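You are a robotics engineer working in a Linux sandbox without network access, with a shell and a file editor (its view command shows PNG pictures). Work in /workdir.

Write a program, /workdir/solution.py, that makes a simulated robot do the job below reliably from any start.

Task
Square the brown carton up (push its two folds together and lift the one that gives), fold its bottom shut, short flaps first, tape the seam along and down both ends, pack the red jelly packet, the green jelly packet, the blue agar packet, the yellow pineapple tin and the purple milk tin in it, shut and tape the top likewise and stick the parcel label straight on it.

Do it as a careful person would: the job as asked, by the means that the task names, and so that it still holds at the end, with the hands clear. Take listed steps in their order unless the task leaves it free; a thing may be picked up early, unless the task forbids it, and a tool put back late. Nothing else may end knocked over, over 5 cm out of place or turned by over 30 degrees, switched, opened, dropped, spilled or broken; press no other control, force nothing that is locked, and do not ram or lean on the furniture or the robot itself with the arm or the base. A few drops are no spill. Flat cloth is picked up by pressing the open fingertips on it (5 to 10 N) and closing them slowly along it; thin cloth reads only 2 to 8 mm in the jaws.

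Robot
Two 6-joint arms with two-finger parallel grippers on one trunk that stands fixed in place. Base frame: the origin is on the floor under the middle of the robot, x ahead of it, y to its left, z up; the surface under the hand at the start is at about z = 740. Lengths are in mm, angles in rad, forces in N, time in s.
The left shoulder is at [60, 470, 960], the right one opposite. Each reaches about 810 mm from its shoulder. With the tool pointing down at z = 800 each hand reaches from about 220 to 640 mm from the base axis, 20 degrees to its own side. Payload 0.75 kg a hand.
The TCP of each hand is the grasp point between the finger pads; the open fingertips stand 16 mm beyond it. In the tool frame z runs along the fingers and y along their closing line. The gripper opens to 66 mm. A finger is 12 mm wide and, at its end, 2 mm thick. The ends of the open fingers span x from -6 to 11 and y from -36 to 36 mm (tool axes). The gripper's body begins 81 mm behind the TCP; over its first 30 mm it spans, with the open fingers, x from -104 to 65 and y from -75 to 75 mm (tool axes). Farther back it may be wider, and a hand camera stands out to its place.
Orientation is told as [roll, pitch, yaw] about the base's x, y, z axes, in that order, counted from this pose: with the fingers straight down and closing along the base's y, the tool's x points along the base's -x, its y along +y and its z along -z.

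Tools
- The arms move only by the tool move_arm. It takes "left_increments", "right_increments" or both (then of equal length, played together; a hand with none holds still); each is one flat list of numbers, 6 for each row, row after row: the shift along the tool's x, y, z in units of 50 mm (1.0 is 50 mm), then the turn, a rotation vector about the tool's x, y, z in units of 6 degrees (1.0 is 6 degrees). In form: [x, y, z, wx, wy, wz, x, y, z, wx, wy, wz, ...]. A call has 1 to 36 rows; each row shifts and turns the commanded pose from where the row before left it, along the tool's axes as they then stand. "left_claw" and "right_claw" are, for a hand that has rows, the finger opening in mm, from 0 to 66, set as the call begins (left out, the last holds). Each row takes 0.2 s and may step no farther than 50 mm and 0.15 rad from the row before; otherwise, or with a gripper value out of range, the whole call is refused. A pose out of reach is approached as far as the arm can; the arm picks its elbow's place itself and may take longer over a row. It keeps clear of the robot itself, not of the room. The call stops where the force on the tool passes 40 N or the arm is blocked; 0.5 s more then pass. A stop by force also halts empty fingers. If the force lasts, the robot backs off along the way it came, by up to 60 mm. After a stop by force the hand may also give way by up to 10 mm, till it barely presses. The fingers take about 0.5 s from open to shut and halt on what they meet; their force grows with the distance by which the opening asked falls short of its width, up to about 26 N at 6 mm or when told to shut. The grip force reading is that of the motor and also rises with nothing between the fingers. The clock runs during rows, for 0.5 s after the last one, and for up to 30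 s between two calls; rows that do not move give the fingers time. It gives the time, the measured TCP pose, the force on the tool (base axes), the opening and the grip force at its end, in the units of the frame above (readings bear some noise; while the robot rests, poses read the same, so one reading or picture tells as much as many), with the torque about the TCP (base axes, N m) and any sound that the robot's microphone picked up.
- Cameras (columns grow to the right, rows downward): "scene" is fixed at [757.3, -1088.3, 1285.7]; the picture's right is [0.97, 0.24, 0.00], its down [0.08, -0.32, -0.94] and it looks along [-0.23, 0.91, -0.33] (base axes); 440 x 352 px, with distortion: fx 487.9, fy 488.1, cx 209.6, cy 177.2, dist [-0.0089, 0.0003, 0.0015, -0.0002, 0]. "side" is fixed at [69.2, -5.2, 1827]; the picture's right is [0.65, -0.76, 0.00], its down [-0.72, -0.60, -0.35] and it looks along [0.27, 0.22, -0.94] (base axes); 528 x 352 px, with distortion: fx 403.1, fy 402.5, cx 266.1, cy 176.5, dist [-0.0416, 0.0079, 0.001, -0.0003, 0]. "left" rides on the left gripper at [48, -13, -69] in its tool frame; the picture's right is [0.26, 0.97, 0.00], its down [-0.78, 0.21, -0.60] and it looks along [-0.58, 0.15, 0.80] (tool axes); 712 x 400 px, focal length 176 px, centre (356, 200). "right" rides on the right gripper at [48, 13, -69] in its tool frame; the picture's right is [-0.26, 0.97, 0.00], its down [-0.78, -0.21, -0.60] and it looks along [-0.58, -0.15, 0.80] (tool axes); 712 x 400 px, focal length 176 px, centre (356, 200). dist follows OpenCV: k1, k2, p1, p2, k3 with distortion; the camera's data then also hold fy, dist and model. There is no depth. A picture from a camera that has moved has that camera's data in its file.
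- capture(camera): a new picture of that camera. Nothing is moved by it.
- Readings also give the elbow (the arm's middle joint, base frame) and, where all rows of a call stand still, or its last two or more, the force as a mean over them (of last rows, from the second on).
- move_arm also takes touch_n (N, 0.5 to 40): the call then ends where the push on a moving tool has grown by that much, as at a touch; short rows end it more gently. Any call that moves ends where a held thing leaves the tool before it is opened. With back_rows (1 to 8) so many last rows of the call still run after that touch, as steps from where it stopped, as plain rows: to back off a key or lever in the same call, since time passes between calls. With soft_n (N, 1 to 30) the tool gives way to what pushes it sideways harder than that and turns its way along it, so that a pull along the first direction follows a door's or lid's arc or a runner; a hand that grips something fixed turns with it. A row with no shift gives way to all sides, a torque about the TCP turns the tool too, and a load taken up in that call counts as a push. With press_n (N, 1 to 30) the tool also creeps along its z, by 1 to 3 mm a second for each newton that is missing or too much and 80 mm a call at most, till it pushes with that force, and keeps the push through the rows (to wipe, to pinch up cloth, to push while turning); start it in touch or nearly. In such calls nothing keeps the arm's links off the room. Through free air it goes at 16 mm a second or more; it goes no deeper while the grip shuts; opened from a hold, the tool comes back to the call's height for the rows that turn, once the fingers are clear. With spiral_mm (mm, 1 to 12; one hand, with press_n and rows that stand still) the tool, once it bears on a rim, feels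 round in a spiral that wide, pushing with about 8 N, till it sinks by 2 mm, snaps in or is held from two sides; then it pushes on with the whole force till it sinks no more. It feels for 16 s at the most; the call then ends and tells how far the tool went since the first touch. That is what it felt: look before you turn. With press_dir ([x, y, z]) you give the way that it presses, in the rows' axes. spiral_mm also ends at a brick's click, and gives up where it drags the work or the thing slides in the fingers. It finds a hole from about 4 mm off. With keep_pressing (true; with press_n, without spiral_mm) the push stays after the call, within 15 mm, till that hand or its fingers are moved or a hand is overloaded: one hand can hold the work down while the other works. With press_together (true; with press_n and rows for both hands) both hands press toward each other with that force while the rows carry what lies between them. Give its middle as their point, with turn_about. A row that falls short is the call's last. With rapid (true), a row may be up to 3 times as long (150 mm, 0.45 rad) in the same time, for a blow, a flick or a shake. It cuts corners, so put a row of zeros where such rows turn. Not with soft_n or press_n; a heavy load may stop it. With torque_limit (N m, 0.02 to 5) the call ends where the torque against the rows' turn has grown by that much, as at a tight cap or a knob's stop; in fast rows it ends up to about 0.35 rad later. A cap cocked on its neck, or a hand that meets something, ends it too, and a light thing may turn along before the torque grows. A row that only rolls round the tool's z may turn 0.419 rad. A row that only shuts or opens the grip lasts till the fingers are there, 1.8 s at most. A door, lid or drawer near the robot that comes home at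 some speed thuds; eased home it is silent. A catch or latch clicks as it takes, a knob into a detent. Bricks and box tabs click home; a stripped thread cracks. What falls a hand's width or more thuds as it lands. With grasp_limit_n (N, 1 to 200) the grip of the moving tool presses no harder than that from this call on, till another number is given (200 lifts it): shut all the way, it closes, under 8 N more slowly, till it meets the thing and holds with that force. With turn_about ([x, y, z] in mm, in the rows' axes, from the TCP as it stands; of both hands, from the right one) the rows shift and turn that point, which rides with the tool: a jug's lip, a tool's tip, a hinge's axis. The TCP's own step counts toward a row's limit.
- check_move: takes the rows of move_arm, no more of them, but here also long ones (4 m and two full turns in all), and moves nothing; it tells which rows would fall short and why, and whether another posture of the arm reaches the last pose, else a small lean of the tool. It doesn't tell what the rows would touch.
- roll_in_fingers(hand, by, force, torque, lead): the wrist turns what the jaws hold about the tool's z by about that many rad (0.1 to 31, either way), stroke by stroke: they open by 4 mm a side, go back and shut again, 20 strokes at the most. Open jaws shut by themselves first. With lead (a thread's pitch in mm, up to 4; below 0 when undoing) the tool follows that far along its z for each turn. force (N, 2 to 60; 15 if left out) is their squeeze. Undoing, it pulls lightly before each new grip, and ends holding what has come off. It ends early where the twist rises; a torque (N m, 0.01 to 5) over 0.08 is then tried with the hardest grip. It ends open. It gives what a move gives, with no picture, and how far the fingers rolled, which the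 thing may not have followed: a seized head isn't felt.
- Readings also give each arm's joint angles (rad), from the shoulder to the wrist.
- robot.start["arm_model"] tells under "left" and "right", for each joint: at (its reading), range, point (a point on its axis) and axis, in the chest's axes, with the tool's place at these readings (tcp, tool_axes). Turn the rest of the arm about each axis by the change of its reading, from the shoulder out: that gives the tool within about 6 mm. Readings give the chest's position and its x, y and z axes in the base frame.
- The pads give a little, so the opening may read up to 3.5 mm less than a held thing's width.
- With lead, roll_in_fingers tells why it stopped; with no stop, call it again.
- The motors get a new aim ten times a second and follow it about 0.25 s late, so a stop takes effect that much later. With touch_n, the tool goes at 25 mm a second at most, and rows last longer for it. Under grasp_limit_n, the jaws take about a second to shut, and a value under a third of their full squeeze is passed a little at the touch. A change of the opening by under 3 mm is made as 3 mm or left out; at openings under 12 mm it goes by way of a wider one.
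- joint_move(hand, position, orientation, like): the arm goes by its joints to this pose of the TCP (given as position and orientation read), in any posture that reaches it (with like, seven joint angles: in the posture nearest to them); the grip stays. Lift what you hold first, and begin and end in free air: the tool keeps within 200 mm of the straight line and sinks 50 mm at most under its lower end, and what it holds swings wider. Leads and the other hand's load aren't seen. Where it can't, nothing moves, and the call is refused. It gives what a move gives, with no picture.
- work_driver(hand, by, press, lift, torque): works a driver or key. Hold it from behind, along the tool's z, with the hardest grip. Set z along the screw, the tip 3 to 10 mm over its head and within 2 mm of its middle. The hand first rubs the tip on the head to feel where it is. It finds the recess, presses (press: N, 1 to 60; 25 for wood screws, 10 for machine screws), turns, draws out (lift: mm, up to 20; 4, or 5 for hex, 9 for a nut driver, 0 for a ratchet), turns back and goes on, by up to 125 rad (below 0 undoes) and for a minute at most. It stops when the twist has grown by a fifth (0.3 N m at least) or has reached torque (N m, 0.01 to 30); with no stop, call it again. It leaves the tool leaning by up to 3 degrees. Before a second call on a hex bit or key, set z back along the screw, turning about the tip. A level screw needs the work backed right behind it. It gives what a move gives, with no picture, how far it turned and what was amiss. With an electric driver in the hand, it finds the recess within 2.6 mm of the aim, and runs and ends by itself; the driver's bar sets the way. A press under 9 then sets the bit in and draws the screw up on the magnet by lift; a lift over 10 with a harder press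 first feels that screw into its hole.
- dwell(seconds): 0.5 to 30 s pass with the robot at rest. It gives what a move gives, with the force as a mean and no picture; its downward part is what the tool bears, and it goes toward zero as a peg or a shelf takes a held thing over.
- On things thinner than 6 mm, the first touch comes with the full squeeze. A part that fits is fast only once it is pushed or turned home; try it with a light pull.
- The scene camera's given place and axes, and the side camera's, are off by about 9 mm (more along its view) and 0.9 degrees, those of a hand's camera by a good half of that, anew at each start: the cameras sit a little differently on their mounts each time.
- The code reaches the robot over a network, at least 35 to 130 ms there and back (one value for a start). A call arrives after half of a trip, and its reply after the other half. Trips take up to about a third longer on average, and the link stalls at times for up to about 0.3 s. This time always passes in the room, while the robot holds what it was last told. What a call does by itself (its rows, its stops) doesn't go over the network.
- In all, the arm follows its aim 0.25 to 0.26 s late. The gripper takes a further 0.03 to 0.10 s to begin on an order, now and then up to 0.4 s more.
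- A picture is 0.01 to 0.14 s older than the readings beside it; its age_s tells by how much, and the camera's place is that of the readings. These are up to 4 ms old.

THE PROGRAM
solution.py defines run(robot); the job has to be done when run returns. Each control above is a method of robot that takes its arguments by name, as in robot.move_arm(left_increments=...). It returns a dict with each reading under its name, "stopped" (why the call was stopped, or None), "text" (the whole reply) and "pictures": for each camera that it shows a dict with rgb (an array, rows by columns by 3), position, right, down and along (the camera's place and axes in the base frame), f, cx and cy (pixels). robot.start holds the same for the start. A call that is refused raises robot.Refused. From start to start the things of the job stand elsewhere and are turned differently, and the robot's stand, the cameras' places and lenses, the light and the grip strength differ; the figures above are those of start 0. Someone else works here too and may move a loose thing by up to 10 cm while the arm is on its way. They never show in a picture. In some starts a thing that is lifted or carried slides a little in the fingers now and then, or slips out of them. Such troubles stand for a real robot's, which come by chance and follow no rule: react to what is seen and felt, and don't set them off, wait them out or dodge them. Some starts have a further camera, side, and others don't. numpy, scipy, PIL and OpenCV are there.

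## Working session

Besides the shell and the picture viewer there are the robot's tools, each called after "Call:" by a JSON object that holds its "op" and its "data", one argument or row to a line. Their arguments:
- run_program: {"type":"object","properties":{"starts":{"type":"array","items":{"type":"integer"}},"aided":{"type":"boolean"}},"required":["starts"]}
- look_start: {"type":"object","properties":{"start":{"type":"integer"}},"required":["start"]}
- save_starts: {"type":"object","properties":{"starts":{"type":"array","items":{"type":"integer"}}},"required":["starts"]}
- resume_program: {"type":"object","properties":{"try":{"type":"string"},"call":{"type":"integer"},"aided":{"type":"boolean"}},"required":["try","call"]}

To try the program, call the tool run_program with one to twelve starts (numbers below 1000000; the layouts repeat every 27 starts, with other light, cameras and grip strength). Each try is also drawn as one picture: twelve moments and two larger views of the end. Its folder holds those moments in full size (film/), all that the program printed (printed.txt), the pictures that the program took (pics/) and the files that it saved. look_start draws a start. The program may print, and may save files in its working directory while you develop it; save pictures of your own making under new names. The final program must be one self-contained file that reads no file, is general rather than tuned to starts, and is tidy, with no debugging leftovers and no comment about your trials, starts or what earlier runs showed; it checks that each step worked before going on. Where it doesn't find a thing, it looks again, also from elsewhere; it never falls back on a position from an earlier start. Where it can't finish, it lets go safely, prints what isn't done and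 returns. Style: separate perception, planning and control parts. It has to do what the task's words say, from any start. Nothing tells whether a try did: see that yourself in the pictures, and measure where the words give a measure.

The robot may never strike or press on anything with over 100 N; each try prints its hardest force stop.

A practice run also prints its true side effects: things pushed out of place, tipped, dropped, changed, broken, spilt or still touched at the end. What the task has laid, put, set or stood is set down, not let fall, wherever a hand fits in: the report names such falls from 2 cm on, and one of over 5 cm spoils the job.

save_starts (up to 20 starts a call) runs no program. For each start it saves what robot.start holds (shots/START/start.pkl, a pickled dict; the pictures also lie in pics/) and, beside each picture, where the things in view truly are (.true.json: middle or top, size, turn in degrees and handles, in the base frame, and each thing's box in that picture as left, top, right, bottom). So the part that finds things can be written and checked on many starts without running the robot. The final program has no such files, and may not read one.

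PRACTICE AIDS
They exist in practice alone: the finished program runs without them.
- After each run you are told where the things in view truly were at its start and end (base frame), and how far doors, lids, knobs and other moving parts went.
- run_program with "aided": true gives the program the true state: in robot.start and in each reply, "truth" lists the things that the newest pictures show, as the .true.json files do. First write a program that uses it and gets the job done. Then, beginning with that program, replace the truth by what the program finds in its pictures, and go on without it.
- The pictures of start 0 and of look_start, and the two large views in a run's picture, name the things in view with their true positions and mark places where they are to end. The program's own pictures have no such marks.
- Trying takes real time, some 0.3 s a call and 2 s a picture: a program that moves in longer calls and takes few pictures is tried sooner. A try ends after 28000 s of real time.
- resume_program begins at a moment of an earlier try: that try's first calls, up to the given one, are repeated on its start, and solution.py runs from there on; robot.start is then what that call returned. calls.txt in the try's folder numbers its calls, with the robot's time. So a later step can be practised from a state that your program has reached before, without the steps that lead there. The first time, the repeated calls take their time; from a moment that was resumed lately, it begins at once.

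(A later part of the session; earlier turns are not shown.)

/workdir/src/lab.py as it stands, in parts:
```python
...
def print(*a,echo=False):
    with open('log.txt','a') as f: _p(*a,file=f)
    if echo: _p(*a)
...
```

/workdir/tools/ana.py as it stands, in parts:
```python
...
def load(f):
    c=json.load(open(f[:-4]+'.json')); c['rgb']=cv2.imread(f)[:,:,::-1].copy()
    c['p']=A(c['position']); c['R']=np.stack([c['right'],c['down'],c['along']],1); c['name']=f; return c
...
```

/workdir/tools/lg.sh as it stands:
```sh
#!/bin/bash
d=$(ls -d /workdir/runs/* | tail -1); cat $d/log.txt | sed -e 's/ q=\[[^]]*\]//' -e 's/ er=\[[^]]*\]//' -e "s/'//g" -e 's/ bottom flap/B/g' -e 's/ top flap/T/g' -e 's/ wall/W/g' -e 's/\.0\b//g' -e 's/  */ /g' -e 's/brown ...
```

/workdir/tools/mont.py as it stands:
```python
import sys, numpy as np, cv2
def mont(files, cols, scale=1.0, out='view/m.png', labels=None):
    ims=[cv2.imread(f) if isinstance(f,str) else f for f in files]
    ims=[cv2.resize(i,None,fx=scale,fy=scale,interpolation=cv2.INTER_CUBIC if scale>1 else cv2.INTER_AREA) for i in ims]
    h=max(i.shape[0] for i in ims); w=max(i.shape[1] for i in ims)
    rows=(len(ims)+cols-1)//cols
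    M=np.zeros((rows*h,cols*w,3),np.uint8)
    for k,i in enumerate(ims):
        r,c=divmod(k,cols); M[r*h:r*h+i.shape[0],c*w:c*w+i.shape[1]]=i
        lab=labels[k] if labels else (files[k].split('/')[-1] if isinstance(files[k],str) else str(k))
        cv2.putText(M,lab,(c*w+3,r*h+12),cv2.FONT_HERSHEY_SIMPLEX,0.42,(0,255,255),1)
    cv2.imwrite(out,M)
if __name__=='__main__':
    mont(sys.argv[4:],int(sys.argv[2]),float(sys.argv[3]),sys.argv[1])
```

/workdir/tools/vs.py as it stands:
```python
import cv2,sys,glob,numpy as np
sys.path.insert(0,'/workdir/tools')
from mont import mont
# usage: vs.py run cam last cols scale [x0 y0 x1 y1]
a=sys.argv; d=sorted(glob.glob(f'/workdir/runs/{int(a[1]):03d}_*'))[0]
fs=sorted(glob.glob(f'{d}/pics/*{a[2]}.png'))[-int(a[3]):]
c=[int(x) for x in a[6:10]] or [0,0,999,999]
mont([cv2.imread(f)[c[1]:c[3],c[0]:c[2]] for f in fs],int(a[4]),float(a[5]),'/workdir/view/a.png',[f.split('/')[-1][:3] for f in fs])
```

Call:
{"op": "resume_program", "data": {
  "try": "019_start7",
  "call": 52,
  "aided": true
}}

```text
start 7: the program ran to its end; ended at 77 s after 30 calls; force stops 0; side effects: none; picture: runs/020_start7/film.png
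truly, at the start (base frame, mm): brown carton middle [440.0, -13.0, 742.0], turned -96.0 degrees; red jelly packet middle [299.0, 198.0, 755.0], turned -99.0 degrees; brown carton inside top [401.0, -9.0, 818.0], turned -96.0 degrees; green jelly packet middle [414.0, 221.0, 755.0], turned -92.0 degrees; blue agar packet middle [407.0, 323.0, 752.0], turned -88.0 degrees; yellow pineapple tin middle [320.0, 332.0, 758.0], turned -97.0 degrees; purple milk tin middle [369.0, -496.0, 757.0], turned -90.0 degrees; parcel label middle [583.0, 287.0, 815.0], turned -105.0 degrees; brown carton back bottom flap middle [341.0, -153.0, 751.0], turned to 0.0 degrees (shut 90.0, open 0.0); brown carton front bottom flap middle [357.0, -4.0, 742.0], turned to 0.0 degrees (shut 90.0, open 0.0); brown carton left bottom flap middle [364.0, 26.0, 748.0], turned to 0.0 degrees (shut 90.0, open 0.0); brown carton back wall middle [425.0, -162.0, 751.0], turned to 178.0 degrees (shut 90.0, open 0.0); brown carton right bottom flap middle [342.0, -183.0, 744.0], turned to -0.0 degrees (shut 90.0, open 0.0); brown carton left wall middle [444.0, 17.0, 748.0], turned to 2.0 degrees (shut 90.0, open 0.0); brown carton right wall middle [421.0, -192.0, 744.0], turned to 2.0 degrees (shut 90.0, open 0.0); brown carton back top flap middle [508.0, -171.0, 751.0], turned to 0.0 degrees (shut 90.0, open 0.0)
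truly, at the end (base frame, mm): brown carton middle [445.0, 46.0, 742.0], turned -94.0 degrees; red jelly packet middle [299.0, 198.0, 755.0], turned -99.0 degrees; green jelly packet middle [414.0, 221.0, 755.0], turned -92.0 degrees; blue agar packet middle [407.0, 323.0, 752.0], turned -88.0 degrees; yellow pineapple tin middle [320.0, 332.0, 758.0], turned -97.0 degrees; purple milk tin middle [369.0, -496.0, 757.0], turned -90.0 degrees; parcel label middle [583.0, 287.0, 815.0], turned -105.0 degrees; brown carton back wall middle [444.0, 29.0, 894.0], turned to 96.5 degrees (shut 90.0, open 0.0); brown carton back bottom flap middle [360.0, 34.0, 894.0], turned to 0.0 degrees (shut 90.0, open 0.0); brown carton left wall middle [451.0, 144.0, 818.0], turned to 83.5 degrees (shut 90.0, open 0.0); brown carton back top flap middle [528.0, 24.0, 894.0], turned to 0.0 degrees (shut 90.0, open 0.0); brown carton right wall middle [438.0, -69.0, 818.0], turned to 83.5 degrees (shut 90.0, open 0.0); brown carton right bottom flap middle [358.0, -64.0, 818.0], turned to -0.0 degrees (shut 90.0, open 0.0); brown carton left top flap middle [531.0, 139.0, 818.0], turned to 0.0 degrees (shut 90.0, open 0.0); brown carton left bottom flap middle [371.0, 149.0, 818.0], turned to 0.0 degrees (shut 90.0, open 0.0); brown carton right top flap middle [518.0, -74.0, 818.0], turned to -0.0 degrees (shut 90.0, open 0.0)
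truly, parts that move: brown carton back bottom flap turns from 90 (shut) to 0 (open) degrees: 0 at the start, 0 to 0 on the way, 0 at the end; brown carton front bottom flap turns from 90 (shut) to 0 (open) degrees: 0 at the start, 0 to 0 on the way, -0 at the end; brown carton left bottom flap turns from 90 (shut) to 0 (open) degrees: 0 at the start, 0 to 0 on the way, 0 at the end; brown carton back wall turns from 90 (shut) to 0 (open) degrees: 178 at the start, 45 to 178 on the way, 96.5 at the end; brown carton right bottom flap turns from 90 (shut) to 0 (open) degrees: -0 at the start, -0 to -0 on the way, -0 at the end; brown carton left wall turns from 90 (shut) to 0 (open) degrees: 2 at the start, 2 to 135 on the way, 83.5 at the end; brown carton right wall turns from 90 (shut) to 0 (open) degrees: 2 at the start, 2 to 135 on the way, 83.5 at the end; brown carton back top flap turns from 90 (shut) to 0 (open) degrees: 0 at the start, 0 to 0 on the way, 0 at the end
```

```bash
cd /workdir; tools/lg.sh; python3 tools/vs.py 20 scene 14 5 1 100 20 380 260
```

```text
 !! ik left [452.1 169.2 850.1] [-0.4 0.4 2.1 -1.9 0.6 -3.1]
 !! ik right [ 422.7 -153.8 869.4] [ 0.6 0.3 2.2 -0.8 -0.3 -0.2]
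 !! [left hand out of reach, approached as far as the arm can: row 7 (row 7: joint 6 at its end (1 is at the shoulder); short by 7 mm and 0.035 rad), right hand out of reach, approached as far as the arm can: row 7 (row 7: joint 6 at its end (1 is at the shoulder); short by 5 mm and 0.052 rad)]
#53 l p=[453 168 842] e=[ 3.3 9.8 18.1] F=[ 7 -3 -6] g=56/0 
#53 r p=[ 424 -156 873] e=[ -0.4 -24.5 49.3] F=[0 0 2] g=56/0 
 {rightW: 83.4} [(C, [443, 22, 742], -95, 0)]
 !! ik left [452.1 164.6 840.4] [-0.4 0.5 2. -1.8 0.6 3.1]
 !! ik right [ 423.9 -151.2 869.4] [0.6 0.3 2.1 2.2 0.2 3.1]
 !! [right hand out of reach, approached as far as the arm can: row 1 (row 1: joint 6 at its end (1 is at the shoulder); short by 4 mm and 0.017 rad)]
#55 l p=[450 166 840] e=[ 4.4 44.3 16.9] F=[ 2 -1 -4] g=56/0 
#55 r p=[ 422 -155 870] e=[ -4.7 -61.1 46.1] F=[-2 -2 3] g=56/0 
 {rightW: 83.4} [(C, [443, 22, 742], -95, 0)]
 !! ik right [ 423.2 -146.6 868.8] [0.7 0.3 2.1 2.3 0.2 3. ]
 !! [right hand out of reach, approached as far as the arm can: row 1 (row 1: joint 6 at its end (1 is at the shoulder); short by 6 mm and 0.035 rad)]
#57 l p=[454 164 857] e=[ 8. 42.6 -7. ] F=[ 4 -3 -7] g=56/0 
#57 r p=[ 423 -151 870] e=[ -4. -56.9 6.5] F=[-2 -2 3] g=56/0 
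 {rightW: 83.4} [(C, [443, 22, 742], -95, 0)]
 !! ik left [439.7 122.6 870.9] [-0.6 0.4 2. -1.9 0.4 3.1]
#59 l p=[432 173 897] e=[17.6 44.8 -2. ] F=[-7 2 0] g=56/0 
#59 r p=[406 -85 905] e=[0.4 3.4 5.7] F=[-6 -4 0] g=56/0 
 {rightW: 85.3} [(C, [445, 46, 742], -94, 0)]
#61 l p=[432 173 894] e=[16.1 44.9 -3.1] F=[-10 3 2] g=56/0 
#61 r p=[416 -86 901] e=[0.1 2.5 4.4] F=[-8 -4 1] g=56/0 
 {rightW: 86.5} [(C, [445, 46, 742], -94, 0)]
#63 l p=[428 174 868] e=[12.3 45.4 -0.5] F=[2 0 3] g=56/0 
#63 r p=[416 -85 872] e=[0.8 2.9 3.6] F=[-1 -1 3] g=56/0 
 {rightW: 86.5} [(C, [445, 46, 742], -94, 0)]
#65 l p=[430 214 865] e=[14.5 43.9 -3.2] F=[10 -2 -4] g=56/0 
#65 r p=[ 417 -127 874] e=[1.6 3. 5.2] F=[10 5 -4] g=56/0 
 {rightW: 86.5} [(C, [445, 46, 742], -94, 0)]
#67 l p=[444 216 960] e=[34.3 49.6 -4.9] F=[11 -3 0] g=30/0 
#67 r p=[ 410 -123 969] e=[-0.1 3.6 4.6] F=[8 6 0] g=30/0 
 {rightW: 86.5} [(C, [445, 46, 742], -94, 0)]
#69 30 l p=[440 155 963] e=[30. 48.8 -0.6] F=[-9 5 -2] g=30/0 
#69 30 r p=[410 -63 969] e=[0. 3.1 5.4] F=[-6 -7 -2] g=30/0 
 {rightW: 86.5} [(C, [445, 46, 742], -94, 0)]
#71 60 l p=[438 139 947] e=[28.4 46.7 4.9] F=[1 0 3] g=30/0 
#71 60 r p=[411 -49 948] e=[0.8 3.1 5.2] F=[-7 -6 0] g=30/0 
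 {rightW: 86.5} [(C, [445, 46, 742], -94, 0)]
#73 90 l p=[430 139 921] e=[19.7 47.3 1.3] F=[ 2 -1 4] g=30/0 
#73 90 r p=[411 -49 925] e=[1. 2.7 4.8] F=[1 0 3] g=30/0 
 {rightW: 86.5} [(C, [445, 46, 742], -94, 0)]
#75 115 l p=[428 138 916] e=[18.5 39.3 11.4] F=[ 7 -4 16] g=30/0 
#75 115 r p=[410 -52 915] e=[-0.4 7. 10.4] F=[4 5 8] g=30/0 
 {rightW: 85.7} [(C, [445, 46, 742], -94, 0)]
#77 135 l p=[426 138 917] e=[16.4 31. 20.6] F=[ 9 -10 12] g=30/0 
#77 135 r p=[407 -55 916] e=[-3. 12.8 19.5] F=[7 9 7] g=30/0 
 {rightW: 85.7} [(C, [445, 46, 742], -94, 0)]
#79 l p=[ 454 178 1011] e=[44.1 52.6 -3.7] F=[ 0 -1 -5] g=30/0 
#79 r p=[ 409 -82 1019] e=[-1.4 3.1 4.4] F=[ 2 1 -4] g=30/0 
 {rightW: 83.5} [(C, [445, 46, 742], -94, 0)]
```

View /workdir/view/a.png

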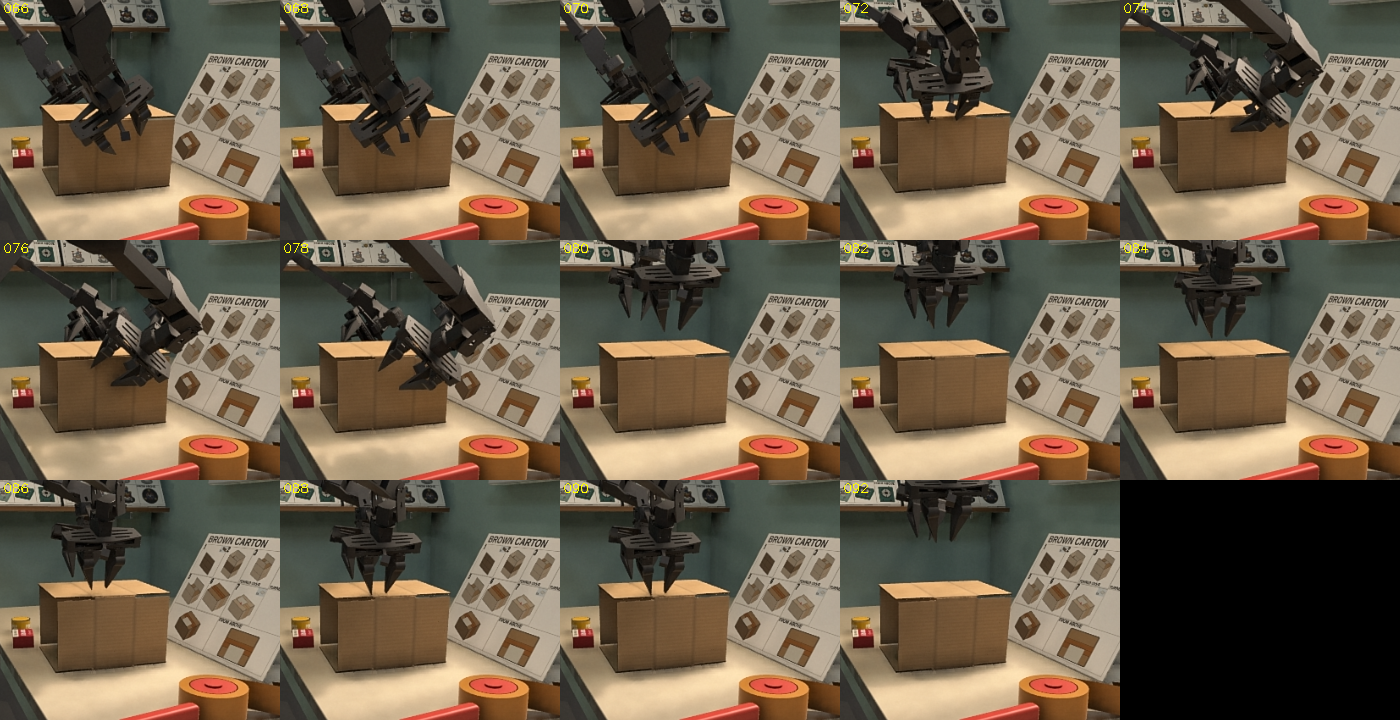

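```bash
cd /workdir; ls; ls src exp tools runs; cat src/lab.py src/kin.py src/lab2.py
```

```text
__pycache__
exp
pics
runs
shots
solution.py
src
start0
tools
view
exp:
cal.py
e1.py
e2.py
e3.py
e4.py
e5.py
e6.py
e7.py
e8.py
g1.py
g2.py
g3.py
t1.py

runs:
003_start0
004_start0
005_start7
006_start1
006_start7
007_start7
008_start7
009_start7
010_start7
011_start0
012_start0
013_start0
014_start0
015_start7
016_start7
017_start7
018_start7
019_start7
020_start7

src:
kin.py
lab.py
lab2.py

tools:
ana.py
fric.py
lg.sh
mk.sh
mont.py
pnp.py
reach.py
rect.py
v.py
vs.py
import numpy as np, time, json, os, pickle
from scipy.spatial.transform import Rotation as Rot
np.set_printoptions(precision=1,suppress=True,linewidth=200)
R0=np.diag([-1.,1,-1]); D=np.pi/180
A=np.array
def unit(v): v=np.asarray(v,float); return v/np.linalg.norm(v)
def rv(v): return Rot.from_rotvec(np.asarray(v,float)).as_matrix()
def lg(R): return Rot.from_matrix(R).as_rotvec()
def Rz(a): return rv([0,0,a])
def from_rpy(o): return Rot.from_euler('xyz',o).as_matrix()@R0
def rpy(R): return Rot.from_matrix(R@R0.T).as_euler('xyz').tolist()
def frame(z,y=None,x=None):
    z=unit(z)
    if y is not None: y=unit(A(y,float)-z*np.dot(y,z)); x=np.cross(y,z)
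    else: x=unit(A(x,float)-z*np.dot(x,z)); y=np.cross(z,x)
    return np.stack([x,y,z],1)
def aim(az,tilt,roll=0):
    """tool leaning tilt deg from straight down toward azimuth az, rolled about its z"""
    return Rz(az*D)@rv([0,-tilt*D,0])@R0@Rz(roll*D)
_p=print
def print(*a,echo=False):
    with open('log.txt','a') as f: _p(*a,file=f)
    if echo: _p(*a)
if not os.getcwd().startswith('/workdir/runs'): print=_p
class Lab:
    def __init__(s,robot,cmd=None):
        s.r=robot; s.last=robot.start; s.n=0
        s.cmd={h:s.pose(h) for h in ('left','right')} if cmd is None else cmd
        s.truth={t['name']:t for t in robot.start.get('truth',[])}
    def pose(s,h): return A(s.last[h+'_position'],float),from_rpy(s.last[h+'_orientation'])
    def show(s,tag,hs):
        r=s.last
        for h in hs:
            p,R=s.pose(h); c,C=s.cmd[h]
            print(f"#{s.n} {tag} t={r['time']} {h[0]} p={p} e={p-c} er={lg(R@C.T)/D} F={A(r[h+'_force'])} g={r[h+'_finger_gap']}/{r[h+'_finger_force']} q={np.round(np.delete(r[h+'_joint angles'],2),2).tolist()}", (r['stopped'] or '')[:70], r.get('sound','') )
    def rows(s,h,way,step,turn):
        p,R=s.cmd[h]; out=[]
        for q,Q in way:
            q=A(q,float); w=lg(R.T@Q)
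            n=max(1,int(np.ceil(max(np.linalg.norm(q-p)/step,np.linalg.norm(w)/turn)-1e-6)))
            out.append((q,Q,n)); p,R=q,Q
        return out
    def move(s,left=None,right=None,step=25,turn=0.1,tag='',hold=0,**kw):
        ways={h:w for h,w in (('left',left),('right',right)) if w is not None}
        ways={h:([w] if isinstance(w,tuple) else list(w)) for h,w in ways.items()}
        m=max(len(w) for w in ways.values())
        ways={h:w+[w[-1]]*(m-len(w)) for h,w in ways.items()}
        seg={h:s.rows(h,w,step,turn) for h,w in ways.items()}
        P={h:[] for h in ways}
        for h in ways:
            p,R=s.cmd[h]
            for i in range(m):
                n=max(seg[g][i][2] for g in ways); q,Q,_=seg[h][i]; w=lg(R.T@Q)
                for k in range(1,n+1): P[h].append((p+(q-p)*k/n,R@rv(w*k/n)))
                p,R=q,Q
            P[h]+=[P[h][-1]]*hold
        N=len(next(iter(P.values())))
        for h in ways:
            mg=[max(margin(ik(h,*x)),margin(ik(h,*x,True))) for x in P[h]]
            if min(mg)<0: print('  !! unreachable',h,tag,int(np.argmin(mg)),'of',N,P[h][int(np.argmin(mg))][0])
        for a in range(0,N,36):
            args=dict(kw)
            for h in ways:
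                p,R=s.cmd[h]; inc=[]
                for q,Q in P[h][a:a+36]:
                    inc+=list(R.T@(q-p)/50)+list(lg(R.T@Q)/(6*D)); p,R=q,Q
                args[h+'_increments']=[float(x) for x in inc]; s.cmd[h]=(p,R)
            s.last=s.r.move_arm(**args); s.n+=1
            short=[k for k in s.last if 'out of reach' in k]
            if short:
                print('  !!',[l for l in s.last['text'].split('\n') if 'out of reach' in l])
                for k in short: s.cmd[k.split()[0]]=s.pose(k.split()[0])
            if s.last['stopped']:
                s.show(tag,ways)
                for h in ways: s.cmd[h]=s.pose(h)
                s.log(); return s.last
        s.show(tag,ways); s.log(); return s.last
    def log(s):
        with open('state.pkl','ab') as f: pickle.dump((s.n,s.cmd,{k:v for k,v in s.last.items() if k not in('pictures','truth')}),f)
    def jm(s,h,p,R,like=None,tag='jm'):
        kw={} if like is None else {'like':[float(x) for x in like]}
        try: s.last=s.r.joint_move(hand=h,position=[float(x) for x in p],orientation=rpy(R),**kw)
        except s.r.Refused as e: print('refused',h,p,e); return None
        s.n+=1; s.cmd[h]=(A(p,float),R); s.show(tag,[h]); s.log(); return s.last
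    def claw(s,h,g,n=4,**kw): return s.move(**{h:s.cmd[h],h+'_claw':g},hold=n-1,tag='claw',**kw)
    def cap(s,c):
        r=s.r.capture(camera=c); s.n+=1
        s.seen={t['name']:t for t in r.get('truth',[])}; s.truth.update(s.seen); s.log()
        return r['pictures'][c]
    def angles(s):
        print('   ',{n.replace('brown carton ',''):t['now'] for n,t in sorted(s.seen.items()) if 'now' in t},[(n,t['centre'],t['yaw'],t['tilt']) for n,t in s.seen.items() if n in('brown carton','red tape gun')])

    def settle(s,h,p,R,n=2,**kw):
        for i in range(n):
            m,M=s.pose(h); c,C=s.cmd[h]
            if np.linalg.norm(m-p)<1.5: break
            s.move(**{h:(c+(p-m),rv(lg(R@M.T))@C)},tag='settle',**kw)
    def look(s,*cs):
        seen={}
        for c in cs: s.cap(c); seen.update(s.seen)
        s.seen=seen; s.angles()
def resume(robot,run,n):
    f=open([p for p in __import__('glob').glob(f'/workdir/runs/{run:03d}_*')][0]+'/state.pkl','rb'); cmd=None
    while True:
        try: k,c,r=pickle.load(f)
        except EOFError: break
        if k<=n: cmd=c
    L=Lab(robot,cmd); L.n=n; L.log(); return L
SH={'left':A([60.,470,960]),'right':A([60.,-470,960])}
LO=A([-3.054,-1.815,0.035,-3.054,-1.832,-3.054]); HI=A([3.054,1.2217,3.106,3.054,2.199,3.054])
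RC=A([[0,0,1.],[0,1,0],[-1,0,0]])
def Ry(a): return rv([0,a,0])
def Rx(a): return rv([a,0,0])
def canon(h,q7):
    q=np.delete(A(q7,float),2)
    return q*(A([-1,1,1,-1,1,-1]) if h=='left' else 1)
def uncanon(h,q): return np.insert(A(q)*(A([-1,1,1,-1,1,-1]) if h=='left' else 1),2,0.)
def fk(h,q):
    a,s,e,r,p,w=q
    B=Rz(a); el=SH[h]+B@A([305.9*np.sin(s+.196),0,305.9*np.cos(s+.196)])
    F=B@Ry(s+e-np.pi/2); wr=el+300*F[:,0]
    R=F@Rx(r)@Ry(p)@Rx(w)@RC
    return wr+199.8*R[:,2],R,el,wr
def ik(h,p,R,flip=False):
    d=A(p,float)-199.8*R[:,2]-SH[h]; a=np.arctan2(d[1],d[0]); rr=np.hypot(d[0],d[1]); L=np.linalg.norm(d)
    c=(L*L-305.9**2-300**2)/(2*305.9*300)
    if abs(c)>1: return None
    b=np.arccos(c); s=np.arctan2(rr,d[2])-np.arctan2(300*np.sin(b),305.9+300*np.cos(b))-.196; e=b+.196
    M=(Rz(a)@Ry(s+e-np.pi/2)).T@R@RC.T
    pit=np.arccos(np.clip(M[0,0],-1,1))*(-1 if flip else 1); sg=np.sign(pit) or 1
    r=np.arctan2(sg*M[1,0],-sg*M[2,0]); w=np.arctan2(sg*M[0,1],sg*M[0,2])
    return A([a,s,e,r,pit,w])
def margin(q): return -1 if q is None else float(min((q-LO).min(),(HI-q).min()))
def jac(h,q):
    a,s,e,r,p,w=q; tcp,R,el,wr=fk(h,q); B=Rz(a); F=B@Ry(s+e-np.pi/2)
    ax=[A([0,0,1.]),B[:,1],B[:,1],F[:,0],(F@Rx(r))[:,1],R[:,2]]; pt=[SH[h],SH[h],el,wr,wr,wr]
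    return A([np.r_[np.cross(x,tcp-o),x] for x,o in zip(ax,pt)]).T
def lead(h,q,s):
    p,R,el,wr=fk(h,q); ax=jac(h,q)[3:].T; ua=np.sin(q[1]+.196); fa=np.cos(q[1]+q[2]-np.pi/2)
    gz=ax@np.cross(R[:,2],[0,0,-1.]); gx=ax@np.cross(R[:,0],[0,0,-1.])
    sag=A([0,-17.3*ua-8.9*fa-3.4*gz[1],-6.9*fa-4.9*gz[2],-6.8*gz[3]+3.4*gx[3],-4.2*gz[4]+2*gx[4],0])
    fr=A([2,6.5+13*abs(ua),7+2*gz[2],3.5,3.5,3.5])
    return (sag+fr*s)/1000
def near(h,p,R,q0):
    c=[q for q in (ik(h,p,R),ik(h,p,R,True)) if q is not None]
    if not c: return None
    return min(c,key=lambda q:np.abs(q-q0).sum())
class Lab2(Lab):
    def __init__(s,robot):
        Lab.__init__(s,robot); s.des={h:s.pose(h) for h in SH}; s.fs={h:np.zeros(6) for h in SH}; s.q={h:s.joints(h) for h in SH}
    def joints(s,h): return canon(h,s.last[h+'_joint angles'])
    def log(s):
        with open('state.pkl','ab') as f: pickle.dump((s.n,s.cmd,dict({k:v for k,v in s.last.items() if k not in('pictures','truth')},des=s.des,fs=s.fs,q=s.q)),f)
    def show(s,tag,hs):
        r=s.last
        for h in hs:
            p,R=s.pose(h); c,C=s.des[h]
            print(f"#{s.n} {tag} {h[0]} p={np.round(p).astype(int)} e={p-c} er={lg(R@C.T)/D} F={np.round(r[h+'_force']).astype(int)} g={r[h+'_finger_gap']:.0f}/{r[h+'_finger_force']:.0f} q={np.round(s.joints(h),2).tolist()}", (r['stopped'] or '')[:90], *[f'{k}:{v}' for k,v in r.items() if 'sound' in k or 'hear' in k or 'microph' in k])
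    def jm(s,h,p,R,flip=False,tag='jm'):
        q=ik(h,p,R,flip)
        if margin(q)<0: print('  !! jm unreachable',h,p,q)
        c=fk(h,q+lead(h,q,np.zeros(6)))[:2]
        try: s.last=s.r.joint_move(hand=h,position=c[0].tolist(),orientation=rpy(c[1]),like=uncanon(h,q).tolist())
        except s.r.Refused as e: print('refused',h,p,e); return None
        s.n+=1; s.cmd[h]=c; s.des[h]=(A(p,float),R); s.q[h]=q; s.fs[h]=np.zeros(6); s.show(tag,[h]); s.log(); return s.last
    def move(s,left=None,right=None,step=25,turn=0.1,tag='',hold=0,**kw):
        ways={h:([w] if isinstance(w,tuple) else list(w)) for h,w in (('left',left),('right',right)) if w is not None}
        m=max(len(w) for w in ways.values()); ways={h:w+[w[-1]]*(m-len(w)) for h,w in ways.items()}
        cnt=np.ones(m,int)
        for h,w in ways.items():
            p,R=s.des[h]
            for i,(q,Q) in enumerate(w):
                cnt[i]=max(cnt[i],np.ceil(max(np.linalg.norm(A(q)-p)/step,np.linalg.norm(lg(R.T@Q))/turn)-1e-6)); p,R=A(q,float),Q
        P={}
        for h,w in ways.items():
            p,R=s.des[h]; j=s.q[h]; f=s.fs[h]; P[h]=[]; bad=0
            for (q,Q),n in zip(w,cnt):
                q=A(q,float); t=lg(R.T@Q)
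                for k in range(1,n+1):
                    d=(p+(q-p)*k/n,R@rv(t*k/n)); j2=near(h,*d,j)
                    if margin(j2)<0 or np.abs(j2-j).max()>.6: bad+=1; c=d; print('  !! ik',h,tag,d[0],j2) if bad<2 else 0; j=j if j2 is None else j2
                    else: f=np.clip(f+(j2-j)/.004,-1,1); j=j2; c=fk(h,j+lead(h,j,f))[:2]
                    P[h].append((c,d,j,f))
                p,R=q,Q
            P[h]+=[P[h][-1]]*hold
        N=len(P[h])
        for a in range(0,N,36):
            args=dict(kw); c0=dict(s.cmd)
            for h in ways:
                p,R=s.cmd[h]; inc=[]
                for (q,Q),*_ in P[h][a:a+36]:
                    inc+=list(R.T@(q-p)/50)+list(lg(R.T@Q)/(6*D)); p,R=q,Q
                args[h+'_increments']=[float(x) for x in inc]; s.cmd[h],s.des[h],s.q[h],s.fs[h]=P[h][a:a+36][-1]
            s.last=s.r.move_arm(**args); s.n+=1
            short=[k for k in s.last if 'out of reach' in k]
            if short: print('  !!',[l for l in s.last['text'].split('\n') if 'out of reach' in l])
            if s.last['stopped'] or short:
                s.show(tag,ways)
                for h in (ways if s.last['stopped'] else [k.split()[0] for k in short]): s.cmd[h]=s.des[h]=s.pose(h); s.q[h]=s.joints(h); s.fs[h]=np.zeros(6)
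                s.log(); return s.last
        s.show(tag,ways); s.log(); return s.last
    def claw(s,h,g,n=4,**kw): return s.move(**{h:s.des[h],h+'_claw':g},hold=n-1,tag='claw',**kw)
    def by(s,h,d,**kw): return s.move(**{h:(s.des[h][0]+d,s.des[h][1])},**kw)
    def wait(s,t): s.last=s.r.dwell(seconds=t); s.n+=1; s.log()
def resume(robot,run,n):
    f=open(sorted(__import__('glob').glob(f'/workdir/runs/{run:03d}_*'))[0]+'/state.pkl','rb'); L=Lab2(robot)
    while True:
        try: k,c,r=pickle.load(f)
        except EOFError: break
        if k<=n: L.cmd,L.des,L.fs,L.q=c,r['des'],r['fs'],r['q']; L.last=r
    L.n=n; L.log(); return L
```

```bash
cd /workdir; cat exp/e2.py exp/e4.py exp/e8.py exp/t1.py; cat tools/mk.sh tools/lg.sh tools/v.py tools/vs.py tools/ana.py
```

```text
def run(robot):
    L=resume(robot,8,5)
    yaw=-96.; O=A([440,-13,740.]); U=A([np.cos(yaw*D),np.sin(yaw*D),0]); W=A([0,0,1.]); V=np.cross(W,U)
    P=lambda u,v,w: O+u*U+v*V+w*W
    RL=aim(yaw,15); RR=aim(yaw+180,10)
    for d in (3,6,9):
        L.move(left=(P(-114+d,0,19),RL),right=(P(254-d,0,21),RR),step=4)
    L.look('left','right')
    for th in (6,12,20,35,50):
        t=th*D; c=150*np.cos(t); s=150*np.sin(t)
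        L.move(left=(P(-105,0,19),aim(yaw,15+max(0,th-20))),right=(P(105+c-12,0,19+s),aim(yaw+180,10+th*.5)),step=6,tag=f'th{th}')
        L.look('scene')
    for th in (70,90,105):
        t=th*D; c=140*np.cos(t); s=140*np.sin(t)
        L.move(left=(P(-118,0,19),aim(yaw,45)),right=(P(105+c+5,0,s+15),aim(yaw+180,45)),step=8,tag=f'th{th}')
        L.look('scene')
    L.move(right=(P(180,0,160),aim(yaw+180,45)),step=5)
    L.look('scene','side')
    L.wait(5)
    L.look('scene','side')
def run(robot):
    L=resume(robot,9,21)
    yaw=-96.; O=A([440,-13,740.]); U=A([np.cos(yaw*D),np.sin(yaw*D),0]); W=A([0,0,1.]); V=np.cross(W,U)
    P=lambda u,v,w: O+u*U+v*V+w*W
    p,R=L.des['right']; tip=p+R@A([-5,0,14])
    def at(tip,tilt): R=aim(yaw+180,tilt); return (tip-R@A([-5,0,14]),R)
    L.move(right=[at(tip,t) for t in (30,15,0)],turn=.06); L.look('scene')
    for th in (80,90,96):
        t=th*D
        L.move(right=at(P(105+135*np.cos(t)-8,0,135*np.sin(t)),0),step=6); L.look('scene')
    L.wait(10); L.look('scene')
    for th in (80,65,45):
        t=th*D
        L.move(right=at(P(105+135*np.cos(t)+8,0,135*np.sin(t)),0),step=6); L.look('scene')
    L.by('right',U*40); L.look('scene')
    L.wait(10); L.look('scene')
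def run(robot):
    L=resume(robot,15,26)
    yaw=-96.; O=A([440,-13,740.]); U=A([np.cos(yaw*D),np.sin(yaw*D),0]); W=A([0,0,1.]); V=np.cross(W,U)
    P=lambda u,v,w: O+u*U+v*V+w*W
    def lt(u,w,tilt): R=aim(yaw,tilt); return (P(u,0,w)-R@A([-6,0,16]),R)
    def rt(u,w,tilt): R=aim(yaw+180,tilt); return (P(u,0,w)-R@A([-5,0,14]),R)
    for d in (8,18,30,40,46):
        L.move(left=lt(105-208*np.cos(d*D),12+208*np.sin(d*D),45+min(20,d)),right=rt(100,135,d*.7),step=8,tag=str(d)); L.look('scene')
    L.move(left=lt(-30,160,65),step=4); L.look('scene')
    for u,w in ((-60,140),(-80,115),(-95,90),(-105,70),(-115,60),(-135,60)):
        L.move(left=lt(u,w,60),right=rt(103,130,30),step=5); L.look('scene')
    L.move(right=rt(140,140,30)); L.look('scene')
Z=A([0,0,1.])
def box(yaw): U=A([np.cos(yaw*D),np.sin(yaw*D),0]); return np.stack([U,np.cross(Z,U),Z],1)
def run(robot):
    L=resume(robot,19,52)
    B=box(-95); C=A([443,22,740.])+B@A([9,0,78]); k=48*D
    def hands(C,B,ang,half):
        out={}
        for h,s in (('left',1),('right',-1)):
            m=Rx(-ang*D)@unit([0,1,-1]); z=A([s*np.cos(k),0,0])+m*np.sin(k); x=A([-s*np.sin(k),0,0])+m*np.cos(k)
            R=B@frame(z,x=x); out[h]=(C+B@A([-s*half,0,0])-R@A([-6,0,16]),R)
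        return out
    def path(P): return {h:[p[h] for p in P] for h in SH}
    L.move(**path([hands(C+Z*40,B,0,150),hands(C,B,0,130)]),left_claw=56,right_claw=56); L.look('scene')
    L.move(**hands(C,B,0,93),step=6); L.look('scene')
    C2=A([410,20,740+121.]); B2=box(-90)
    L.move(**hands(C+Z*40,B,0,93),step=10); L.look('scene')
    L.move(**path([hands(C+Z*40+(C2+Z*30-C-Z*40)*min(1,a/45),box(-95+a/18),a,93) for a in (15,30,45)]),step=12); L.look('scene')
    L.move(**path([hands(C2+Z*30,box(-95+a/18),a,93) for a in (60,75,90)]),step=12); L.look('scene')
    L.move(**hands(C2+Z*2,B2,90,93),step=6); L.look('scene')
    L.move(**hands(C2+Z*2,B2,90,135),step=6); L.look('scene')
    def ft(s,u,z,tilt): R=aim(-90*s,tilt); return (A([410,20+s*u,z])-R@A([0,0,16]),R)
    L.move(left=ft(1,140,950,25),right=ft(-1,140,950,25),left_claw=30,right_claw=30); L.look('scene')
    for ph,r in ((30,50),(60,45),(90,40),(115,36),(135,34)):
        L.move(**{h:ft(s,106-r*np.sin(ph*D),905+r*np.cos(ph*D),20) for h,s in (('left',1),('right',-1))},step=8,tag=str(ph)); L.look('scene')
    L.move(left=ft(1,100,1000,20),right=ft(-1,100,1000,20),step=10); L.look('scene','left','right')
#!/bin/bash
cd /workdir; cat "$@" > solution.py; python3 -m py_compile solution.py
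#!/bin/bash
d=$(ls -d /workdir/runs/* | tail -1); cat $d/log.txt | sed -e 's/ q=\[[^]]*\]//' -e 's/ er=\[[^]]*\]//' -e "s/'//g" -e 's/ bottom flap/B/g' -e 's/ top flap/T/g' -e 's/ wall/W/g' -e 's/\.0\b//g' -e 's/  */ /g' -e 's/brown carton/C/g' -e 's/red tape gun/G/' -e 's/[a-z]*[BT]: -\?0\(\.[0-9]\)\?\(, \|}\)//g' -e 's/backW: [0-9.]*, \(.*\(leftW\|rightW\)\)/\1/' -e 's/leftW: [0-9.]*, \(.*rightW\)/\1/'
import sys,cv2,glob,os; sys.path.insert(0,'/workdir/tools')
from mont import mont
# usage: v.py run cols scale [pic numbers...]
run=sorted(glob.glob(f'/workdir/runs/{int(sys.argv[1]):03d}_*'))[0]
fs=sorted(glob.glob(run+'/pics/*.png'))
sel=sys.argv[4:]
if sel and sel[0] in('left','right','scene','side'): fs=[f for f in fs if any(s in f for s in sel)]
elif sel and ':' in sel[0]: a,b=sel[0].split(':'); fs=fs[int(a or 0):int(b) if b else None]
elif sel: fs=[f for s in sel for f in fs if os.path.basename(f).startswith(f'{int(s):03d}_')]
else: fs=[f for f in fs if not os.path.basename(f).startswith('000')]
def L(f):
    i=cv2.imread(f)
    return cv2.rotate(i,cv2.ROTATE_180) if f.endswith(('left.png','right.png')) else i
mont([L(f) for f in fs],int(sys.argv[2]),float(sys.argv[3]),'/workdir/view/a.png',[os.path.basename(f) for f in fs])
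print([os.path.basename(f) for f in fs])
import cv2,sys,glob,numpy as np
sys.path.insert(0,'/workdir/tools')
from mont import mont
# usage: vs.py run cam last cols scale [x0 y0 x1 y1]
a=sys.argv; d=sorted(glob.glob(f'/workdir/runs/{int(a[1]):03d}_*'))[0]
fs=sorted(glob.glob(f'{d}/pics/*{a[2]}.png'))[-int(a[3]):]
c=[int(x) for x in a[6:10]] or [0,0,999,999]
mont([cv2.imread(f)[c[1]:c[3],c[0]:c[2]] for f in fs],int(a[4]),float(a[5]),'/workdir/view/a.png',[f.split('/')[-1][:3] for f in fs])
import sys,glob,cv2
exec(open('/workdir/src/lab.py').read()); exec(open('/workdir/src/kin.py').read())
from scipy.ndimage import map_coordinates, gaussian_filter
from scipy.optimize import least_squares
sys.path.insert(0,'/workdir/tools')
from mont import mont
def rundir(r,s=None): return sorted(glob.glob(f'/workdir/runs/{r:03d}_start{"*" if s is None else s}'))[0]
def states(d):
    f=open(d+'/state.pkl','rb'); out=[]
    while True:
        try: out.append(pickle.load(f))
        except EOFError: return out
def load(f):
    c=json.load(open(f[:-4]+'.json')); c['rgb']=cv2.imread(f)[:,:,::-1].copy()
    c['p']=A(c['position']); c['R']=np.stack([c['right'],c['down'],c['along']],1); c['name']=f; return c
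def proj(c,X,p=None,R=None):
    p=c['p'] if p is None else p; R=c['R'] if R is None else R
    Y=(np.asarray(X,float)-p)@R; z=np.maximum(Y[...,2],1e-3); x=Y[...,0]/z; y=Y[...,1]/z
    if 'dist' in c:
        k1,k2,p1,p2,k3=c['dist']; r=np.minimum(x*x+y*y,2); s=1+k1*r+k2*r*r
        x,y=x*s+2*p1*x*y+p2*(r+2*x*x),y*s+p1*(r+2*y*y)+2*p2*x*y
    return np.stack([c['cx']-.5+c['f']*x,c['cy']-.5+c.get('fy',c['f'])*y],-1)
def truth(s):
    T={}
    for f in glob.glob(f'/workdir/shots/{s%27}/pics/*.true.json'):
        for t in json.load(open(f))['things']: T[t['name']]=t
    return T
def carton_frame(T):
    # least squares over the parts' known offsets
    K={'brown carton':(0,0),'brown carton inside':(0,-39.5),'brown carton back wall':(150.7,0),'brown carton right wall':(180.5,0),'brown carton left wall':(-30,0),'brown carton back bottom flap':(150.7,-83.7),'brown carton back top flap':(150.7,83.7),'brown carton front bottom flap':(0,-83.7),'brown carton front top flap':(0,83.7),'brown carton left bottom flap':(-30,-80),'brown carton right bottom flap':(180.5,-80),'brown carton left top flap':(-30,80)}
    a=A([K[n] for n in K if n in T]); b=A([T[n].get('centre',T[n].get('top'))[:2] for n in K if n in T])
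    a0=a-a.mean(0); b0=b-b.mean(0); th=np.arctan2((a0[:,0]*b0[:,1]-a0[:,1]*b0[:,0]).sum(),(a0*b0).sum())
    R=Rz(th); return np.r_[b.mean(0)-R[:2,:2]@a.mean(0),740],R
```

View /workdir/start0/pics/000_scene.png

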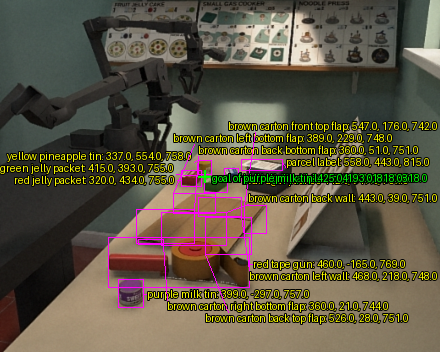

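View /workdir/start0/pics/000_side.png

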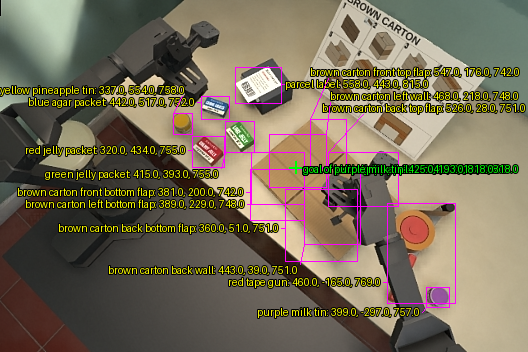

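```bash
cd /workdir; ls start0 start0/pics shots/0 shots/0/pics; python3 - <<'E'
import json,glob
T={}
for f in glob.glob('shots/7/pics/*.true.json'):
    for t in json.load(open(f))['things']: T[t['name']]=t
for n,t in T.items(): print({k:v for k,v in t.items() if k!='box'})
E
```

```text
shots/0:
pics
start.pkl

shots/0/pics:
000_left.json
000_left.png
000_left.true.json
000_right.json
000_right.png
000_right.true.json
000_scene.json
000_scene.png
000_scene.true.json
000_side.json
000_side.png
000_side.true.json

start0:
pics

start0/pics:
000_left.json
000_left.png
000_right.json
000_right.png
000_scene.json
000_scene.png
000_side.json
000_side.png
{'name': 'brown carton', 'centre': [440.0, -13.0, 742.0], 'size': [210.0, 91.0, 4.0], 'yaw': -96.0, 'tilt': 0, 'foot_top_z': [740.0, 743.0]}
{'name': 'red jelly packet', 'centre': [299.0, 198.0, 755.0], 'size': [75.0, 50.0, 30.0], 'yaw': -99.0, 'tilt': 0, 'foot_top_z': [740.0, 770.0]}
{'name': 'brown carton inside', 'top': [401.0, -9.0, 818.0], 'size': [198.0, 138.0], 'yaw': -96.0}
{'name': 'green jelly packet', 'centre': [414.0, 221.0, 755.0], 'size': [75.0, 50.0, 30.0], 'yaw': -92.0, 'tilt': 0, 'foot_top_z': [740.0, 770.0]}
{'name': 'blue agar packet', 'centre': [407.0, 323.0, 752.0], 'size': [70.0, 42.0, 24.0], 'yaw': -88.0, 'tilt': 0, 'foot_top_z': [740.0, 764.0]}
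{'name': 'yellow pineapple tin', 'centre': [320.0, 332.0, 758.0], 'size': [52.0, 52.0, 36.0], 'yaw': -97.0, 'tilt': 0, 'foot_top_z': [740.0, 776.0]}
{'name': 'purple milk tin', 'centre': [369.0, -496.0, 757.0], 'size': [48.0, 48.0, 34.0], 'yaw': -90.0, 'tilt': 0, 'foot_top_z': [740.0, 774.0]}
{'name': 'parcel label', 'centre': [583.0, 287.0, 815.0], 'size': [76.0, 114.0, 0.0], 'yaw': -105.0, 'tilt': 0, 'foot_top_z': [814.0, 816.0]}
{'name': 'brown carton back bottom flap', 'centre': [341.0, -153.0, 751.0], 'handles': [[308.0, -184.0, 751.0]], 'moves': 'turns', 'axis': [-0.11, -0.99, 0.0], 'pivot': [379.0, -157.0, 751.0], 'now': 0.0, 'shut_open': [90.0, 0.0]}
{'name': 'brown carton front bottom flap', 'centre': [357.0, -4.0, 742.0], 'handles': [[331.0, 33.0, 742.0]], 'moves': 'turns', 'axis': [0.11, 0.99, 0.0], 'pivot': [395.0, -8.0, 742.0], 'now': 0.0, 'shut_open': [90.0, 0.0]}
{'name': 'brown carton left bottom flap', 'centre': [364.0, 26.0, 748.0], 'handles': [[332.0, 5.0, 749.0]], 'moves': 'turns', 'axis': [-0.11, -0.99, 0.03], 'pivot': [402.0, 22.0, 748.0], 'now': 0.0, 'shut_open': [90.0, 0.0]}
{'name': 'brown carton back wall', 'centre': [425.0, -162.0, 751.0], 'moves': 'turns', 'axis': [-0.99, 0.11, 0.0], 'pivot': [413.0, -266.0, 749.0], 'now': 178.0, 'shut_open': [90.0, 0.0]}
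{'name': 'brown carton right bottom flap', 'centre': [342.0, -183.0, 744.0], 'handles': [[315.0, -156.0, 744.0]], 'moves': 'turns', 'axis': [0.11, 0.99, -0.03], 'pivot': [380.0, -187.0, 744.0], 'now': -0.0, 'shut_open': [90.0, 0.0]}
{'name': 'brown carton left wall', 'centre': [444.0, 17.0, 748.0], 'moves': 'turns', 'axis': [-0.99, 0.11, 0.0], 'pivot': [436.0, -57.0, 749.0], 'now': 2.0, 'shut_open': [90.0, 0.0]}
{'name': 'brown carton right wall', 'centre': [421.0, -192.0, 744.0], 'moves': 'turns', 'axis': [-0.99, 0.11, 0.0], 'pivot': [429.0, -117.0, 743.0], 'now': 2.0, 'shut_open': [90.0, 0.0]}
{'name': 'brown carton back top flap', 'centre': [508.0, -171.0, 751.0], 'handles': [[538.0, -174.0, 751.0]], 'moves': 'turns', 'axis': [0.11, 0.99, 0.0], 'pivot': [470.0, -167.0, 751.0], 'now': 0.0, 'shut_open': [90.0, 0.0]}
```

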